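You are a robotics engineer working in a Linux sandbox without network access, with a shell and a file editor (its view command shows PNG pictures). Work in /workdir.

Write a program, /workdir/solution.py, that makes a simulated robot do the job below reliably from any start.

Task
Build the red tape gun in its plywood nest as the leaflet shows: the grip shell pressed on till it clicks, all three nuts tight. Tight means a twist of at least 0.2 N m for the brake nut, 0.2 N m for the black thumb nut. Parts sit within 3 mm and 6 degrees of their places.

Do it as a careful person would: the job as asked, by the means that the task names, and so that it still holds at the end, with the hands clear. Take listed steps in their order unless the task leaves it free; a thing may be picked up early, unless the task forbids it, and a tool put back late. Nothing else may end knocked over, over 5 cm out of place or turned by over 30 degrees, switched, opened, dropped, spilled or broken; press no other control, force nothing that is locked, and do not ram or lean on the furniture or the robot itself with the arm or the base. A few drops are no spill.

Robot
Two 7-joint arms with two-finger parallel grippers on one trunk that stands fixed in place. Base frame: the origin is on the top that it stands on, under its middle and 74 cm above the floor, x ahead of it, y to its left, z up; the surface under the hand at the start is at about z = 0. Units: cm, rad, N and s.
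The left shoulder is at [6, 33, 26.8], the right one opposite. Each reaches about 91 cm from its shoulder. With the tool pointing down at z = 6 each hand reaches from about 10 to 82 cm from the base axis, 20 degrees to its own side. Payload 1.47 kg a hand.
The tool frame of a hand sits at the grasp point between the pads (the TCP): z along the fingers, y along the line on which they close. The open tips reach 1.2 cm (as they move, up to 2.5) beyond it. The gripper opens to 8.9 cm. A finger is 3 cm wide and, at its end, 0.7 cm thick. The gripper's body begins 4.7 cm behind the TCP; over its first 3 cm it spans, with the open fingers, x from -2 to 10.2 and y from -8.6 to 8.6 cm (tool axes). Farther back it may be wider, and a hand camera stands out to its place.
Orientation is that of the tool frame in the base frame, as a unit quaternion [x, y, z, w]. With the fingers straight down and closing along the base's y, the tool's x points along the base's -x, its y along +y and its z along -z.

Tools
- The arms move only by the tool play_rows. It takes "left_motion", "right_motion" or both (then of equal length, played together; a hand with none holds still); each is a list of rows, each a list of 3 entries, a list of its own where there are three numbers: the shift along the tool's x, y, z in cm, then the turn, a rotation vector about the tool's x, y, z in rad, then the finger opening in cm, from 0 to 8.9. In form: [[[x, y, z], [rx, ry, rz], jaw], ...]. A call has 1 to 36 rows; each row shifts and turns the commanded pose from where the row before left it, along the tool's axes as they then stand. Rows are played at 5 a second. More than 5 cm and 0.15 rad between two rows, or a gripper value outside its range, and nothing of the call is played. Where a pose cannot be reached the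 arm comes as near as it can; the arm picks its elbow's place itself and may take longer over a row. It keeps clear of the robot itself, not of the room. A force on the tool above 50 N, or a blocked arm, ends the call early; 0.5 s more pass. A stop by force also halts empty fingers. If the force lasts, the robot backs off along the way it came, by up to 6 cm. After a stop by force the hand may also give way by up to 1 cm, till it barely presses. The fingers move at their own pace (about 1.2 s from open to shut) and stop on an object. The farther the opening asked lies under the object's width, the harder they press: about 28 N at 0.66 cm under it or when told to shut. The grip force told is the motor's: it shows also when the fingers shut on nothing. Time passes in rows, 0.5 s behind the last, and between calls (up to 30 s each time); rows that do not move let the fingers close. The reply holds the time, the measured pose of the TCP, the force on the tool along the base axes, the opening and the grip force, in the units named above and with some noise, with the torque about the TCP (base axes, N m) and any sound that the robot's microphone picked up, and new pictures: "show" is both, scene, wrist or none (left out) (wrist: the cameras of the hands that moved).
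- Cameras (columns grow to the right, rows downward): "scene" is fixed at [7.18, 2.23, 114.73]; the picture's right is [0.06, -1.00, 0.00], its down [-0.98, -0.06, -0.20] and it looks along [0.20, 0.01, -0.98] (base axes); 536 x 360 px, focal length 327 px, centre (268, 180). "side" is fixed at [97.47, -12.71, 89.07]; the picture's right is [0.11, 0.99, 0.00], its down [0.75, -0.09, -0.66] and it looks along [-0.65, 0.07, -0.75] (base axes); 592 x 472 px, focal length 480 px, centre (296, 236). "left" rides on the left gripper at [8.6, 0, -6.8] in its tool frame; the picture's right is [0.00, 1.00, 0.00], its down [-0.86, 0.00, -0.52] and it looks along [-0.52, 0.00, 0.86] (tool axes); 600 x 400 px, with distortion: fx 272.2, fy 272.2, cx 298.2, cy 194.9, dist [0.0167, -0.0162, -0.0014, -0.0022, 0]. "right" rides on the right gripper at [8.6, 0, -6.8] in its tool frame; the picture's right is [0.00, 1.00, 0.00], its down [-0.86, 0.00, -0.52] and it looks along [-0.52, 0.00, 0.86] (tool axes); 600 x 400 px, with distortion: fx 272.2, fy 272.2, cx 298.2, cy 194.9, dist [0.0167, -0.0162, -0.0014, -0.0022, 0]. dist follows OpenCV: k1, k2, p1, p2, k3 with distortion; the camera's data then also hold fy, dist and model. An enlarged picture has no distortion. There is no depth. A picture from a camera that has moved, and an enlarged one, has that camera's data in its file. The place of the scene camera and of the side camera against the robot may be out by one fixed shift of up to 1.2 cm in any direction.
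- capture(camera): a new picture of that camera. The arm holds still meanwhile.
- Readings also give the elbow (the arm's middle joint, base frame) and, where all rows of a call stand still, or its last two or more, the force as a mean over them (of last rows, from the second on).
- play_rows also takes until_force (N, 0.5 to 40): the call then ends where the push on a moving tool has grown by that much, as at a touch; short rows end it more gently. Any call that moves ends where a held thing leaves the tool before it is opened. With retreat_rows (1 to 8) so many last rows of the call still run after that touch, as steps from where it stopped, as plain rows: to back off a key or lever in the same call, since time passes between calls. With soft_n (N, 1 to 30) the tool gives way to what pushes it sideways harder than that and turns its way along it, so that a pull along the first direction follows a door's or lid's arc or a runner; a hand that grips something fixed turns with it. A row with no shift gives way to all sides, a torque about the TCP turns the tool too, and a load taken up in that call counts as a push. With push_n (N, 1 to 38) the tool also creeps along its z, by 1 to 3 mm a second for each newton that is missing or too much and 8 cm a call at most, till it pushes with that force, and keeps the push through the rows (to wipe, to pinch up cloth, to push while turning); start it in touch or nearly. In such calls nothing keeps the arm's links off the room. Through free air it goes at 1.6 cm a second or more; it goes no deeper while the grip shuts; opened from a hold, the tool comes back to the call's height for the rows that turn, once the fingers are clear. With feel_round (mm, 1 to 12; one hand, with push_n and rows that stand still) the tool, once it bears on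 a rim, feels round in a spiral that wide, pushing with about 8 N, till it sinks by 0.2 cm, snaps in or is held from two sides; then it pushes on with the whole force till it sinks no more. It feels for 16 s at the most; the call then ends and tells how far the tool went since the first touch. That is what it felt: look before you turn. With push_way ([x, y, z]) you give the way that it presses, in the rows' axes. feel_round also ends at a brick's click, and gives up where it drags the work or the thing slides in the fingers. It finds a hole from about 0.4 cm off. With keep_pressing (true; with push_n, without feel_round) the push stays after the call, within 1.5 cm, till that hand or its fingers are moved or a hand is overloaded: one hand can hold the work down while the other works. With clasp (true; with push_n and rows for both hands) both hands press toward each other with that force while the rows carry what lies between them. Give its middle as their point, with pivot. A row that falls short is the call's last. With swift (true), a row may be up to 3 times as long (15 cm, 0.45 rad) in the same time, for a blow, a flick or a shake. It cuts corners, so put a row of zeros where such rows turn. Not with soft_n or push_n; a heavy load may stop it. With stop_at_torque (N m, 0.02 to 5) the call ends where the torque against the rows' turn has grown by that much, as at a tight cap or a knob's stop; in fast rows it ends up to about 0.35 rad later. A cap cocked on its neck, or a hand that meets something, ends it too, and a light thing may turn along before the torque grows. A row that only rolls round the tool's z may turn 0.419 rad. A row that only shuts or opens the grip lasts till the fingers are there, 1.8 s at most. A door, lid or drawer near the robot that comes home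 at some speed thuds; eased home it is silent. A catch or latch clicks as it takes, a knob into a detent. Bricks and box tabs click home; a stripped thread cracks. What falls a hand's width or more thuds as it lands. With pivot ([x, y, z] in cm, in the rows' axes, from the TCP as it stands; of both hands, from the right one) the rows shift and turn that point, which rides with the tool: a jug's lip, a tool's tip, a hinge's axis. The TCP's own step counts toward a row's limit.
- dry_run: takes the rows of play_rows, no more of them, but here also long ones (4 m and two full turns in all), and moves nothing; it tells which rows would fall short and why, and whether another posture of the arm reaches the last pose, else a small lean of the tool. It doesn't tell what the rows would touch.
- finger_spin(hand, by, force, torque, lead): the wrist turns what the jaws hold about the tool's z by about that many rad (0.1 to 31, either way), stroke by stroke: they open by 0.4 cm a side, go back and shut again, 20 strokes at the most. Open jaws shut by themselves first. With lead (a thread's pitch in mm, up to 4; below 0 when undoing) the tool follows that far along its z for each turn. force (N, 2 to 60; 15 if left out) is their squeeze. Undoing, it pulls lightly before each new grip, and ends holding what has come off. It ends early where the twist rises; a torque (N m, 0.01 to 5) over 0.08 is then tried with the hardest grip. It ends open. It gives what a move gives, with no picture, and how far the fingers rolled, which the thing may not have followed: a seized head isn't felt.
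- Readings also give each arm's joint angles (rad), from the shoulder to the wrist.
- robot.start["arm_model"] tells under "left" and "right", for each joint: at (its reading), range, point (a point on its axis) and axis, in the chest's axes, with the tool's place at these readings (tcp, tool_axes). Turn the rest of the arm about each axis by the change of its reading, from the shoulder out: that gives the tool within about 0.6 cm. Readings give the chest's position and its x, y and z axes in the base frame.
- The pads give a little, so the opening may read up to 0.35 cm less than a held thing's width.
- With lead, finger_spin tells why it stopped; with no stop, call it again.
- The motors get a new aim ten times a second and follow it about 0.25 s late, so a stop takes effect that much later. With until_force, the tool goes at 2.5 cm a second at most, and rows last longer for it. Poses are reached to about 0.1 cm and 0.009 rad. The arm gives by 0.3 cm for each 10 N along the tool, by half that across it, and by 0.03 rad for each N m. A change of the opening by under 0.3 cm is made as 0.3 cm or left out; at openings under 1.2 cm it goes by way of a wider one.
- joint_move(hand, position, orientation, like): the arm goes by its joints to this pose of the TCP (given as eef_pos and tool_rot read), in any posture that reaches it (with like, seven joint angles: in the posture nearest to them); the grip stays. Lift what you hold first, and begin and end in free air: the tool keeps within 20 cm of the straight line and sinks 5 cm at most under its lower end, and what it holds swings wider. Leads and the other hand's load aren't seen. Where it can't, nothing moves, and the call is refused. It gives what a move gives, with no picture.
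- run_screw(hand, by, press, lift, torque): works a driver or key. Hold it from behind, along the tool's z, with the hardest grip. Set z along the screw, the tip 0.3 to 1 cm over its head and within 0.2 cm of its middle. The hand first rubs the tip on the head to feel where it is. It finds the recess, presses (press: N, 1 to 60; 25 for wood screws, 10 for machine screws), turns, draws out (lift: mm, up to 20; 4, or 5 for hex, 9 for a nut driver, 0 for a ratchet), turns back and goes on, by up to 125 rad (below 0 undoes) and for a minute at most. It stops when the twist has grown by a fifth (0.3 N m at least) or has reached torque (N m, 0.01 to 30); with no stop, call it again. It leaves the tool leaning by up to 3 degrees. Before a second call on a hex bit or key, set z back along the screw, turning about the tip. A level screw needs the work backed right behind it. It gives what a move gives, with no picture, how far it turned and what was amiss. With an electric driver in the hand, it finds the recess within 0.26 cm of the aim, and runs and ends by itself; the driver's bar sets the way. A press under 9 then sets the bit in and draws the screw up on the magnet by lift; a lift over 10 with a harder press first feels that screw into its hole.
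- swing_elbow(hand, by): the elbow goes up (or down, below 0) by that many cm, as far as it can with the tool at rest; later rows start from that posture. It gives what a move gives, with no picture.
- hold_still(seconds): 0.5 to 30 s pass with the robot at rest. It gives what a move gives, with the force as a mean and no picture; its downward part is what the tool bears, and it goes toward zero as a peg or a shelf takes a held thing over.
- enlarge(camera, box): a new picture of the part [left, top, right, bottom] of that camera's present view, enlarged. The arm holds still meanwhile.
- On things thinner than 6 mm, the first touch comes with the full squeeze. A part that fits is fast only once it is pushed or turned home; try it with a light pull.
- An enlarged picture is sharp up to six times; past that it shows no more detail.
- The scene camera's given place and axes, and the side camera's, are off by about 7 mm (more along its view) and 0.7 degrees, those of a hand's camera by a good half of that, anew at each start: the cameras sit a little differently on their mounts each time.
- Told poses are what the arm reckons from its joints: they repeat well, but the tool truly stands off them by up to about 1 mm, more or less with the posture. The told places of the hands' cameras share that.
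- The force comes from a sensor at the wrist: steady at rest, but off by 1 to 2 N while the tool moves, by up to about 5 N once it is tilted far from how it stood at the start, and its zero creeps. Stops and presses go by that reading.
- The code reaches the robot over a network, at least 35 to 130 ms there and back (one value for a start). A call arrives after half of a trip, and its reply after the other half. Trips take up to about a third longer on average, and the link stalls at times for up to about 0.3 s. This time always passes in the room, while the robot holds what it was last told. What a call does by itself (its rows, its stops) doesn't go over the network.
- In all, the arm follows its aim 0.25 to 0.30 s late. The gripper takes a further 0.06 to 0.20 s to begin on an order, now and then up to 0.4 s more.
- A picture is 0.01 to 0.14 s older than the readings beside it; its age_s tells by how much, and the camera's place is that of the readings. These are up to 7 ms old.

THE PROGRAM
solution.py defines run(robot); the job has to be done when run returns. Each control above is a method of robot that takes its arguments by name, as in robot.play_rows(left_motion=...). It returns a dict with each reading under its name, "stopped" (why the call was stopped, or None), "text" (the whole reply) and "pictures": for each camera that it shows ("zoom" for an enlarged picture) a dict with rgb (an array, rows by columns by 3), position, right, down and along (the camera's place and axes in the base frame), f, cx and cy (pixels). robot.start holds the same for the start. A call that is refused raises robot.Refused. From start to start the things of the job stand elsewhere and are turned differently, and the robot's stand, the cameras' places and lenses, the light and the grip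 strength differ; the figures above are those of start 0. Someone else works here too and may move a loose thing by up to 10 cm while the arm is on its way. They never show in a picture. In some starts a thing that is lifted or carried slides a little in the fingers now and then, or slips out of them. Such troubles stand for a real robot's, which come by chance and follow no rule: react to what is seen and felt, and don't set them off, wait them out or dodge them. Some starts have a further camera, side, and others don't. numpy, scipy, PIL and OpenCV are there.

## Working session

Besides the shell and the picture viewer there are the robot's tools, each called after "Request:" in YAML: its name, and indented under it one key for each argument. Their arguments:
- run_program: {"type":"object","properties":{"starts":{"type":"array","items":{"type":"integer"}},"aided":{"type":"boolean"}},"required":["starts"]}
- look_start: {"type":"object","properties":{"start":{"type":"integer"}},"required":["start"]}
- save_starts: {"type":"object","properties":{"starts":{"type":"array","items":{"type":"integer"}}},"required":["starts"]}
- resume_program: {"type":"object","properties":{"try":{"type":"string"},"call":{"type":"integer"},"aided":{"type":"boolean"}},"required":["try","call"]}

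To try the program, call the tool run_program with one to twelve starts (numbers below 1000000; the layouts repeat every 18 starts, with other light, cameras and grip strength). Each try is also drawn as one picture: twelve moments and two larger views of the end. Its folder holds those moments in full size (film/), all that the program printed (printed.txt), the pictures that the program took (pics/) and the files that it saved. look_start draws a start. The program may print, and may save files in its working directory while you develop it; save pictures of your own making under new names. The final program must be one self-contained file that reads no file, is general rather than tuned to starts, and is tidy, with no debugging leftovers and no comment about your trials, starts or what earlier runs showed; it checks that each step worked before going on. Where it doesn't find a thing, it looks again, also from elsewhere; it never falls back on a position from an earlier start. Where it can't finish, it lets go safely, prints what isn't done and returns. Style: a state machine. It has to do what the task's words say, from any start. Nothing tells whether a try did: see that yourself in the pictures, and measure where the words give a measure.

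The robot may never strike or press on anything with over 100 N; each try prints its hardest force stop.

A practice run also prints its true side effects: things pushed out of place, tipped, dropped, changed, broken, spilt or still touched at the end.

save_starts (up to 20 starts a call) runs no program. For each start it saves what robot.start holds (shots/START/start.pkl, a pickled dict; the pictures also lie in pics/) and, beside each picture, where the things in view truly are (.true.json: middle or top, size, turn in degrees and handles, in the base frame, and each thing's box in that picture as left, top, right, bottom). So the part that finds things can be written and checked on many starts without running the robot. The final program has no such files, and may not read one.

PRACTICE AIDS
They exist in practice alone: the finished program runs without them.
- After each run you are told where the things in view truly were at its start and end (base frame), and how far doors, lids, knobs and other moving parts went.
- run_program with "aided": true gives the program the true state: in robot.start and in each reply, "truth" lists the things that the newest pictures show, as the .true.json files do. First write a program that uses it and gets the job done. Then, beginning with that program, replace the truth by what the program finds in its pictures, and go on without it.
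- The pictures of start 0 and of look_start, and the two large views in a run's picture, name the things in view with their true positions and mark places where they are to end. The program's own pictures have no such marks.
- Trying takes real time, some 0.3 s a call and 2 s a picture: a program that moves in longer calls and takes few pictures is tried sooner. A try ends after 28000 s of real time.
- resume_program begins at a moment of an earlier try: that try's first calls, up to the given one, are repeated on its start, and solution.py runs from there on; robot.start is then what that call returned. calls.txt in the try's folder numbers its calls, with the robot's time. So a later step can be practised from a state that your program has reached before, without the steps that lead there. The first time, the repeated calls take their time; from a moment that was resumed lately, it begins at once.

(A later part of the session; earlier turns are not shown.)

```bash
cd /workdir; ls; ls dev dev/src; wc -l dev/src/*; ls runs | tail -20
```

```text
all_truth.txt
dev
pics
runs
shots
show.py
solution.py
start0
dev:
big.pkl
brief.sh
build.py
calls.py
cams9.pkl
exp
guide_pose.pkl
kin_test.py
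lib.py
logger.py
m_frame.py
m_frame2.py
m_frame3.py
m_frame4.py
m_p2.py
m_parts.py
mains
meas.py
mont.py
pio.py
poses.pkl
rv.py
src
src_016
src_019
src_023
src_024
src_025
src_026
stats.py
sub.py
sv.py
t_big.py
t_cand.py
t_chain.py
t_corner.py
t_down.py
t_drop.py
t_frame.py
t_guide.py
t_ident.py
t_lean.py
t_parts.py
t_plan.py
t_seed.py
t_stats.py
t_sum.py
t_tumble.py
truth.py
x0.py
xf.npy
xf2.npy

dev/src:
10_geom.py
20_frame.py
25_parts.py
30_view.py
35_fit.py
37_search.py
40_arm.py
50_bench.py
55_grasp.py
60_finder.py
70_job.py
   222 dev/src/10_geom.py
    47 dev/src/20_frame.py
   270 dev/src/25_parts.py
   167 dev/src/30_view.py
    38 dev/src/35_fit.py
   171 dev/src/37_search.py
   208 dev/src/40_arm.py
   174 dev/src/50_bench.py
   199 dev/src/55_grasp.py
   233 dev/src/60_finder.py
   547 dev/src/70_job.py
  2276 total
021_start6
022_start1
023_start16
023_start6
023_start7
023_start9
024_start13
024_start14
024_start16
024_start7
025_start10
025_start2
025_start4
025_start5
026_start0
026_start11
026_start12
026_start15
027_start0
027_start11
```

```bash
cd /workdir; cat dev/src/70_job.py
```

```text
# ---------------------------------------------------------------- the job, as a state machine

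HOVER = 7.0
MOST_TROUBLES, MOST_APPROACHES, MOST_REMEDIES = 8, 14, 3
IN_HAND = (0.12, 0.04, 0.04, 0.008, 0.02, 0.015)
SLID_IN_HAND = (0.6, 0.06, 0.6, 0.02, 0.25, 0.03)
ON_PIN = (0.08, 0.08, 0.3, 0.02, 0.02, 0.15)
SNAP_FORCE, NUDGE_FORCE, NUT_TORQUE = 46.0, 8.0, 0.32
THREAD_LENGTH = 0.55


@dataclass
class Step:
    """A part's seat in the frame's axes and the height of its underside when it first meets the frame.

    straddle is the opening at which the fingertips can press on the part; a nut has a pitch (mm).
    """
    kind: Kind
    seat: np.ndarray
    entry: float
    straddle: float = 0.0
    pitch: float = 0.0

    @property
    def height(self):
        return self.seat[2, 3]

    @property
    def is_fastened(self):
        return self.kind is SHELL or self.pitch > 0.0


def on_pins(pins, height):
    return shift(*pins[0], height) @ turn(z=math.atan2(*np.subtract(pins[1], pins[0])[::-1]))


STEPS = (
    Step(SHELL, shift(*GRIP_MIDDLE, GRIP_TOP + 0.05) @ turn(z=math.pi / 2), 3.5),
    Step(WIPER, on_pins(WIPER_PINS, NEST_TOP - 0.05), THIN_PIN_TOP),
    Step(GUIDE, on_pins(GUIDE_PINS, FRAME_TOP), THIN_PIN_TOP),
    Step(ROLLER, shift(*ROLLER_PIN, FRAME_TOP), ROLLER_PIN_TOP, 1.2),
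    *(Step(sleeve, shift(*post, FRAME_TOP), POST_TOP, 0.9) for sleeve, post in zip(SLEEVES, POSTS)),
    Step(PLATE, shift(*ROLLER_PIN, 6.4), POST_TOP, 1.5),
    *(Step(nut, shift(*post, 6.7), POST_TOP, pitch=1.0) for nut, post in zip(THUMB_NUTS, POSTS)),
    Step(PAD, shift(*SPINDLE, FRAME_TOP), SPINDLE_TOP, 1.5),
    Step(HUB, shift(*SPINDLE, 1.6), SPINDLE_TOP, 1.3),
    Step(ROLL, shift(*SPINDLE, 1.75), 4.55),
    Step(SPRING, shift(*SPINDLE, 5.6), SPINDLE_TOP, 1.05),
    Step(WASHER, shift(*SPINDLE, 6.8), SPINDLE_TOP, 1.2),
    Step(BRAKE_NUT, shift(*SPINDLE, 7.2), SPINDLE_TOP, pitch=1.25),
)


def around(thing, margin):
    return np.vstack([thing.corners + margin * way for way in (*np.eye(3), *-np.eye(3))])


class Job:
    """Each state is a method that gives the next state.

    Once:      start, find_frame, calibrate, take_stock
    Each part: choose_part, (seek), approach, (drag), locate, grasp, (set_down), carry, align, engage, lower,
               let_go, inspect, (snap, tighten, loosen, nudge)
    Otherwise: recover, give_up, finish, report
    """

    def __init__(self, robot):
        self.robot, self.bench = robot, Bench(robot)
        self.finder = Finder(self.bench)
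        self.is_stocked, self.done, self.doubts = False, 0, []
        self.arm = self.pick = self.landing = self.after_grasp = None
        self.begin_step(None)

    def begin_step(self, part):
        self.part, self.failed_picks = part, []
        self.troubles = self.approaches = self.remedies = 0
        self.is_placed = self.is_fast = False

    @property
    def step(self):
        return STEPS[self.done]

    @property
    def frame(self):
        return self.finder.frame

    @property
    def seat(self):
        return self.frame.where @ self.landing.where

    # ---- getting to know the bench

    def start(self):
        for arm in self.bench.arms:
            arm.follow([shift(-3.0, 0.0, HIGH_HEIGHT - arm.tool[2, 3]) @ arm.tool])
        return self.find_frame

    def find_frame(self):
        self.finder.find_frame(self.troubles)
        return self.calibrate

    def calibrate(self):
        for arm in self.bench.by_nearness(self.frame.centre):
            if not arm.calibrated:
                self.finder.calibrate(arm, self.troubles)
        return self.take_stock

    def take_stock(self):
        self.finder.take_stock()
        if self.finder.missing() and self.finder.rounds < 3:
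            return self.take_stock
        self.is_stocked = True
        return self.choose_part

    # ---- fetching a part

    def choose_part(self):
        if self.done == len(STEPS):
            return self.finish
        self.begin_step(next((part for part in self.finder.loose if part.kind is self.step.kind), None))
        return self.approach if self.part else self.seek

    def seek(self):
        """Look for a part that is not where it was, or that has not shown yet."""
        finder, kind = self.finder, self.step.kind
        if not self.part:
            finder.take_stock()
            self.part = next((part for part in finder.loose if part.kind is kind), None)
        elif not finder.find_again(self.part):
            raise Trouble(f"the {kind.name} was not found again")
        if not self.part:
            raise Trouble(f"the {kind.name} was not found")
        self.is_placed = False
        return self.approach

    def fitters(self):
        """The arms that may put the part on: those that are neither folded up nor stretched out there, if any."""
        seat = self.frame.where @ self.step.seat
        arms = self.bench.by_nearness(seat[:, 3])
        return [arm for arm in arms if 24.0 < arm.polar(seat)[0] < 71.0] or arms

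    def seatings(self, arm, pick):
        is_fit = pick.grip.exact and arm in self.fitters()
        rests = turned_alike(self.step.kind, self.frame.where @ self.step.seat) if is_fit else ()
        return landings(self.bench, arm, self.part, pick.grip, pick.hold, rests, MOST_DROP)

    def plans(self):
        """Picks, each with its arm and the state to follow it: straight to the seat, or by way of the table."""
        part = self.part
        arms = self.bench.by_nearness(part.centre, self.frame.centre)
        options = functools.lru_cache(maxsize=None)(functools.partial(picks, self.bench, part=part))

        def leaves_it(grade, is_firm):
            return lambda _, pick: pick.is_firm == is_firm and table_rest(part.kind, pick.grip, pick.hold)[0] == grade

        stages = [(self.set_down, leaves_it(grade, is_firm), SLOPES)
                  for grade in (STANDS, RIGHTS_ITSELF, LIES_ON_SIDE, LIES_ANYHOW) for is_firm in (True, False)]
        stages.insert(0, (self.carry, self.seatings, SLOPES[:1]))
        stages.insert(2, (self.carry, self.seatings, SLOPES[1:]))
        for state, suits, choices in stages:
            for slopes, arm in itertools.product(choices, arms):
                untried = (pick for pick in options(arm, slopes=slopes) if not self.has_failed(arm, pick))
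                for pick in itertools.islice((pick for pick in untried if suits(arm, pick)), 4):
                    yield arm, pick, state

    def has_failed(self, arm, pick):
        return any(taker is arm and distance(pick.tool, tool) < 0.4 and angle_between(pick.tool, tool) < 0.2
                   for taker, tool in self.failed_picks)

    def approach(self):
        self.approaches += 1
        if self.approaches > MOST_APPROACHES:
            return self.give_up
        for arm, pick, state in self.plans():
            self.bench.call_on(arm)
            arm.jaw = pick.opening
            self.failed_picks.append((arm, pick.tool))
            has_arrived = self.bench.travel(arm, backed_off(pick.tool, HOVER), [pick.tool])
            self.failed_picks.pop()
            if has_arrived:
                self.arm, self.pick, self.after_grasp, self.is_placed = arm, pick, state, False
                self.part.where = pick.tool @ pick.hold
                return self.locate
        self.failed_picks.clear()
        return self.drag

    def drag(self):
        """Draw a part that no hand can take into the open, with the fingertips on its top."""
        bench, part = self.bench, self.part
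        for arm in bench.by_nearness(part.centre):
            for first, last in itertools.islice(drags(bench, arm, part), 6):
                bench.call_on(arm)
                arm.jaw = 0.0
                if bench.travel(arm, shift(z=2.0) @ first, [first, last]):
                    down = shift(z=part.centre[2] - part.corners[:, 2].max())
                    if arm.follow([down @ first], step=0.25, until_force=3.0):
                        arm.draw(last @ inverse(first))
                        part.where = last @ inverse(first) @ part.where
                    arm.rise(HOVER)
                    return self.seek
        raise Trouble(f"no hand can take the {part.kind.name}")

    def clear_height(self):
        """How far above its grasp the hand's tips are clear of the part."""
        tips = Thing(gripper(round(self.pick.opening, 1)), self.pick.tool).corners[:, 2].min()
        return self.part.corners[:, 2].max() + 1.0 - tips

    def locate(self):
        """Look at the part from the hover and again from just above it: it may have been moved."""
        arm, part = self.arm, self.part
        for is_near in (False, True):
            if is_near:
                arm.move([backed_off(self.pick.tool, self.clear_height())])
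            view = self.bench.view(arm, around(part, 1.2))
            where, score = fit(part.kind, part.where, [view], STANDING, (0.3, 0.2, 0.1, 0.05, 0.03))
            if score < 0.5 * part.kind.clarity:
                return self.seek
            part.where, old = where, self.pick
            self.pick = plan_pick(self.bench, arm, part, where, old.grip, old.tilt, old.aside, caution=0.75)
            if not self.pick:
                self.pick = old
                self.failed_picks.append((arm, old.tool))
                return self.approach
        return self.grasp

    def check_grip(self):
        if not self.is_gripping():
            raise Trouble(f"the {self.part.kind.name} is not between the fingers")

    def is_gripping(self):
        return -0.45 < self.arm.width - self.pick.grip.width < 0.25

    def grasp(self):
        arm, part, pick = self.arm, self.part, self.pick
        self.failed_picks.append((arm, pick.tool))
        arm.move([backed_off(pick.tool, self.clear_height() - 0.5)])
        arm.follow([pick.tool], step=0.4, until_force=5.0)
        missed = place(inverse(arm.tool), pick.tool[:3, 3])
        if np.linalg.norm(missed) > 0.3:
            raise Trouble(f"the fingers met something on their way to the {part.kind.name}")
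        pick.hold = shift(missed[0], 0.0, missed[2]) @ pick.hold
        arm.set_jaw(0.0)
        self.check_grip()
        self.failed_picks.pop()
        arm.load, arm.hold, arm.heard = part, pick.hold, ""
        arm.rise(HOVER)
        return self.after_grasp

    def sight_load(self):
        """See how the part lies in the hand, where it may have slid; gives the view and whether it was seen."""
        self.check_grip()
        arm, part = self.arm, self.part
        view = self.bench.view(arm, np.vstack([around(part, 0.8), part.corners - 2.0 * UP]))
        expected = arm.tool @ self.pick.hold
        where, score = fit(part.kind, expected, [view], IN_HAND, (0.12, 0.07, 0.04, 0.025), arm.tool)
        slid, better = fit(part.kind, expected, [view], SLID_IN_HAND, (0.4, 0.25, 0.12, 0.07, 0.04, 0.025), arm.tool)
        is_seen = max(score, better) > 0.4 * part.kind.clarity
        if is_seen and better > score + 0.08:
            where, self.pick.hold = slid, inverse(arm.tool) @ slid
        if is_seen:
            arm.hold, part.where = inverse(arm.tool) @ where, where
        return view, is_seen

    def release(self):
        self.arm.load = None
        self.arm.set_jaw(self.pick.grip.width + RELEASE_PLAY)
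        self.arm.rise(HOVER)

    def landings_aside(self):
        """Where to leave the part: upright if the hold allows it, or else so that the next pick can stand it up."""
        bench, finder, arm, part, grip = self.bench, self.finder, self.arm, self.part, self.pick.grip
        grade, rest = table_rest(part.kind, grip, arm.hold)
        (_, right), (_, left) = finder.area
        area = ((14.0, right + 6.0), (58.0, left - 6.0))
        radius = part.kind.radius * (1.0 if grade == STANDS else 1.4)
        takers = [arm] if arm in self.fitters() else [arm, self.fitters()[0]]
        on_table = [[shift(*spot) @ turn(z=yaw) @ rest for yaw in np.arange(16) * FULL_TURN / 16]
                    for spot in bench.free_spots(takers, area, radius, self.frame.centre)[:24]]

        def handy(rests, ledge=None, tipping=UPRIGHT):
            gaps = [bench.clearance(Thing(part.kind, where @ tipping), (part, ledge)) for where in rests]
            clear = [where for where, gap in zip(rests, gaps) if gap > (0.6 if ledge else 1.5)]
            return landings(bench, arm, part, grip, arm.hold, clear, MOST_DROP_ON_TABLE + 0.1)

        if grade == LIES_ON_SIDE:
            ledges = (finder.nest, finder.board) if part.kind in (WIPER, GUIDE) else ()
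            choices = [(ledge, *rests_on_edges(rest, ledge)) for ledge in ledges]
            for ledge, rests, tipping in choices + [(None, rests, UPRIGHT) for rests in on_table[:6:2]]:
                useful = (landing for landing in handy(rests, ledge, tipping)
                          if can_be_stood_up(bench, part.kind, landing.where @ tipping))
                yield from itertools.islice(useful, 3)
        for rests in on_table:
            yield from handy(rests)[:3]

    def put_aside(self):
        """Leave the part on a free spot; false if there is no way."""
        arm = self.arm
        self.sight_load()
        for landing in self.landings_aside():
            tool = backed_off(landing.where @ inverse(arm.hold), landing.drop)
            if self.bench.travel(arm, shift(z=1.5) @ tool, [tool]):
                arm.follow([shift(z=-0.1) @ tool], step=0.2, until_force=3.0)
                self.release()
                self.part.where = landing.where
                return True
        return False

    def set_down(self):
        """Put the part down, to take it anew."""
        if not self.put_aside():
            raise Trouble(f"there is no free spot for the {self.part.kind.name}")
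        return self.approach if lean(self.part.where) < 0.01 and not self.troubles else self.seek

    # ---- putting a part on

    def carry(self):
        arm = self.arm
        for landing in self.seatings(arm, self.pick)[:6]:
            tool = landing.where @ inverse(arm.hold)
            hover = shift(z=self.step.entry + 2.0 - self.step.height) @ tool
            if self.bench.travel(arm, hover, [shift(z=landing.drop) @ tool]):
                self.landing = Landing(inverse(self.frame.where) @ landing.where, landing.drop)
                return self.align
        return self.set_down

    def align(self):
        """Bring the part just above its pin, by pictures of both: the frame has play in its pocket."""
        arm, entry = self.arm, self.step.entry
        for gaps in ((1.2, 0.7), (0.3,)):
            close, is_seen = self.sight_load()
            if not is_seen:
                raise Trouble(f"the {self.part.kind.name} does not show as it should in the hand")
            self.finder.follow_frame([close, self.bench.view(arm, self.frame.corners)])
            for gap in gaps:
                arm.move([shift(z=entry + gap - self.seat[2, 3]) @ self.seat @ inverse(arm.hold)])
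        return self.engage

    def sink(self, underside, step, force):
        """Move the part straight toward this height till it meets something; gives the height reached."""
        arm = self.arm
        arm.follow([shift(z=underside - (arm.aim @ arm.hold)[2, 3]) @ arm.aim], step=step, until_force=force)
        self.check_grip()
        return self.part.where[2, 3]

    def engage(self):
        step = self.step
        if self.sink(max(step.height, step.entry - 0.7), 0.15, 3.5) > step.entry - 0.3:
            self.arm.feel_for_hole(3.0)
        self.sight_load()
        if self.part.where[2, 3] > step.entry - 0.3 or lean(self.part.where) > 0.15:
            raise Trouble(f"the {step.kind.name} did not go on")
        return self.lower

    def lower(self):
        """Take the part down as far as the fingers can go; it may catch where a thread ends."""
        step = self.step
        goal = step.height + (THREAD_LENGTH if step.pitch else self.landing.drop)
        for attempt in range(4):
            reached = self.sink(goal, 0.3, 5.0)
            if reached < goal + (0.6 if step.is_fastened else 0.3) or attempt == 3:
                break
            if attempt == 2:
                self.arm.feel_for_hole(1.5)
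            else:
                self.sink(min(step.entry - 0.3, reached + 0.3), 0.3, 5.0)
        return self.let_go

    def let_go(self):
        self.is_placed = True
        self.release()
        return self.inspect

    # ---- checking a part, and making it fast

    def sight_placed(self):
        """Find the part at any height on its pin, from two sides or more; false if it is not there."""
        part, step, seat = self.part, self.step, self.seat
        part.where, toward = seat, heading(self.arm.tool)
        points = np.vstack([around(part, 1.2), part.corners + (step.entry - step.height) * UP])
        views = []
        for sides in ((0.0, 1.6), (-1.6, 0.8)):
            looks = (self.bench.look(self.arm, points, 8.0 + np.ptp(points[:, 2]) / 2, toward + side, 0.66)
                     for side in sides)
            views += filter(None, looks)
            trials = [(0.0, None)]
            for above in np.arange(0.0, step.entry - step.height + 0.1, 0.45):
                where, score = fit(part.kind, shift(z=above) @ seat, views, ON_PIN, (0.2, 0.1, 0.05, 0.03))
                if np.linalg.norm((where - seat)[:2, 3]) < 0.4 and where[2, 3] > seat[2, 3] - 0.3:
                    trials.append((score * (0.9 if above else 1.0), where))
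            score, where = max(trials, key=lambda trial: trial[0])
            if score > 0.45 * part.kind.clarity:
                part.where = where
                return True
        return False

    def inspect(self):
        step = self.step
        if not self.sight_placed() and not self.is_fast:
            return self.seek
        is_home = self.part.where[2, 3] < self.seat[2, 3] + 0.25 and lean(self.part.where) < 0.08
        if is_home and self.is_fast == step.is_fastened:
            return self.next_part
        self.remedies += 1
        if self.remedies > MOST_REMEDIES and self.is_fast:
            self.doubts.append(f"the {step.kind.name} is fast, but seems to sit too high")
            return self.next_part
        if step.pitch:
            return self.give_up if self.remedies > MOST_REMEDIES else self.loosen if self.is_fast else self.tighten
        if self.remedies > MOST_REMEDIES:
            self.remedies = 0
            return self.approach
        return self.snap if step.kind is SHELL else self.nudge

    def go_above(self, tools, opening):
        """Take the hand above the handiest of these poses; gives that pose."""
        bench, arm = self.bench, self.arm
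        arm.jaw = opening
        tools = [tool for tool in tools if is_likely_in_reach(arm, tool)]
        for tool in sorted(tools, key=lambda tool: strain(bench, arm, tool, opening, (self.part,)))[:4]:
            above = self.step.entry + 1.5 + fingertip(opening) - tool[2, 3]
            if bench.travel(arm, shift(z=max(2.5, above)) @ tool, [tool]):
                return tool
        raise Trouble(f"the hand found no way to the {self.part.kind.name}")

    def touch_top(self, along, force):
        """Bring the fingertips down on the part, along from its grip, till they push with this force."""
        part, step = self.part, self.step
        spot = part.kind.grips[0].axes[:2, 3] + (along, 0.0)
        top = place(part.where, (*spot, 2 * part.kind.middle[2])) + fingertip(step.straddle) * UP
        ways = [heading(self.seat @ grip.axes) for grip in part.kind.grips if grip.exact]
        tool = self.go_above([pointing_down(top, way) for way in ways], step.straddle)
        self.arm.follow([shift(z=self.seat[2, 3] - part.where[2, 3] - 0.2) @ tool], step=0.25, until_force=force)

    def nudge(self):
        self.touch_top(0.0, NUDGE_FORCE)
        self.arm.rise(HOVER)
        return self.inspect

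    def snap(self):
        """Press on the shell ever harder till it clicks: in its middle, or else over one of its studs."""
        arm = self.arm
        self.touch_top((0.0, STUD_SPAN, -STUD_SPAN)[self.remedies - 1], 5.0)
        arm.heard = "" if self.is_fast else arm.heard
        for _ in range(14):
            if "snap" in arm.heard or arm.force[2] > SNAP_FORCE:
                break
            deeper = min(0.3, 0.035 * (SNAP_FORCE + 1.5 - arm.force[2]))
            arm.play([shift(*(0.01 * arm.force[:2]), -deeper) @ arm.aim] * 3)
        self.is_fast = self.is_fast or "snap" in arm.heard
        arm.rise(HOVER)
        return self.inspect

    def straddle_nut(self):
        """Set the open fingers round the nut on its thread; gives the tool's pose."""
        grip = self.part.kind.grips[0]
        tcp = place(self.part.where, grasp_of(grip)[:3, 3]) + 0.15 * UP
        tool = self.go_above([pointing_down(tcp, way) for way in np.arange(12) * FULL_TURN / 12], grip.width + 1.2)
        self.arm.follow([tool], step=0.4, until_force=5.0)
        if distance(self.arm.tool, tool) > 0.4:
            raise Trouble(f"the fingers met something on their way to the {self.part.kind.name}")
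        return tool

    def tighten(self):
        arm, step = self.arm, self.step
        tool = self.straddle_nut()
        lowest = tool[2, 3] + self.seat[2, 3] - self.part.where[2, 3] + 0.2
        for _ in range(5):
            reply = arm.read(self.robot.finger_spin(hand=arm.hand, by=20.0, force=20.0, torque=NUT_TORQUE,
                                                    lead=step.pitch))
            self.is_fast = "rose to the torque" in (reply["stopped"] or "")
            if self.is_fast:
                break
            arm.move([pointing_down((*tool[:2, 3], max(lowest, arm.tool[2, 3])), heading(arm.tool))])
        arm.rise(HOVER)
        return self.inspect

    def loosen(self):
        """Back off a nut that got tight before it was home, so that it can start afresh."""
        self.straddle_nut()
        self.is_fast = False
        self.arm.read(self.robot.finger_spin(hand=self.arm.hand, by=-12.0, force=40.0, lead=-self.step.pitch))
        self.arm.set_jaw(self.arm.jaw)
        self.arm.rise(HOVER)
        return self.inspect

    def next_part(self):
        self.finder.loose.remove(self.part)
        self.part.where = self.seat
        self.done += 1
        return self.choose_part

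    # ---- troubles, and the end

    def after_trouble(self, state, trouble):
        print(f"Trouble in {state.__name__}: {trouble}")
        self.troubles += 1
        if state in (self.give_up, self.finish):
            return self.finish if state == self.give_up else self.report
        if self.troubles > MOST_TROUBLES:
            return self.give_up
        return self.recover if self.is_stocked else state

    def recover(self):
        """Lift the hand clear, and go on from what it holds."""
        arm = self.bench.working
        if arm.load and not self.is_gripping():
            arm.load.where, arm.load = shift(z=-arm.load.corners[:, 2].min()) @ arm.load.where, None
        if not arm.load:
            arm.set_jaw(max(arm.jaw, self.pick.opening if self.pick else 0.0))
        arm.follow([arm.raised(np.clip(CRUISE_HEIGHT - arm.tool[2, 3], 0.0, HOVER))], step=1.5)
        self.bench.step_out(arm)
        if arm.load:
            return self.carry if self.troubles % 2 else self.set_down
        return self.inspect if self.is_placed else self.seek

    def give_up(self):
        """Put down what is held, where it does no harm."""
        arm = self.bench.working
        if arm and arm.load:
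            arm.follow([shift(z=HOVER) @ arm.tool], step=1.0)
            if not (self.is_gripping() and self.put_aside()):
                arm.follow([shift(z=-arm.load.corners[:, 2].min()) @ arm.tool], step=0.5, until_force=4.0)
                self.release()
        return self.finish

    def finish(self):
        for arm in self.bench.arms:
            self.bench.park(arm)
        return self.report

    def report(self):
        missing = [step.kind.name for step in STEPS[self.done:]]
        print(f"Not done, still to fit: {', '.join(missing)}." if missing else "The tape gun is built.")
        for doubt in self.doubts:
            print(f"In doubt: {doubt}.")


def run(robot):
    job = Job(robot)
    state = job.start
    while state:
        try:
            state = state()
        except (Trouble, robot.Refused) as trouble:
            state = job.after_trouble(state, trouble)
```

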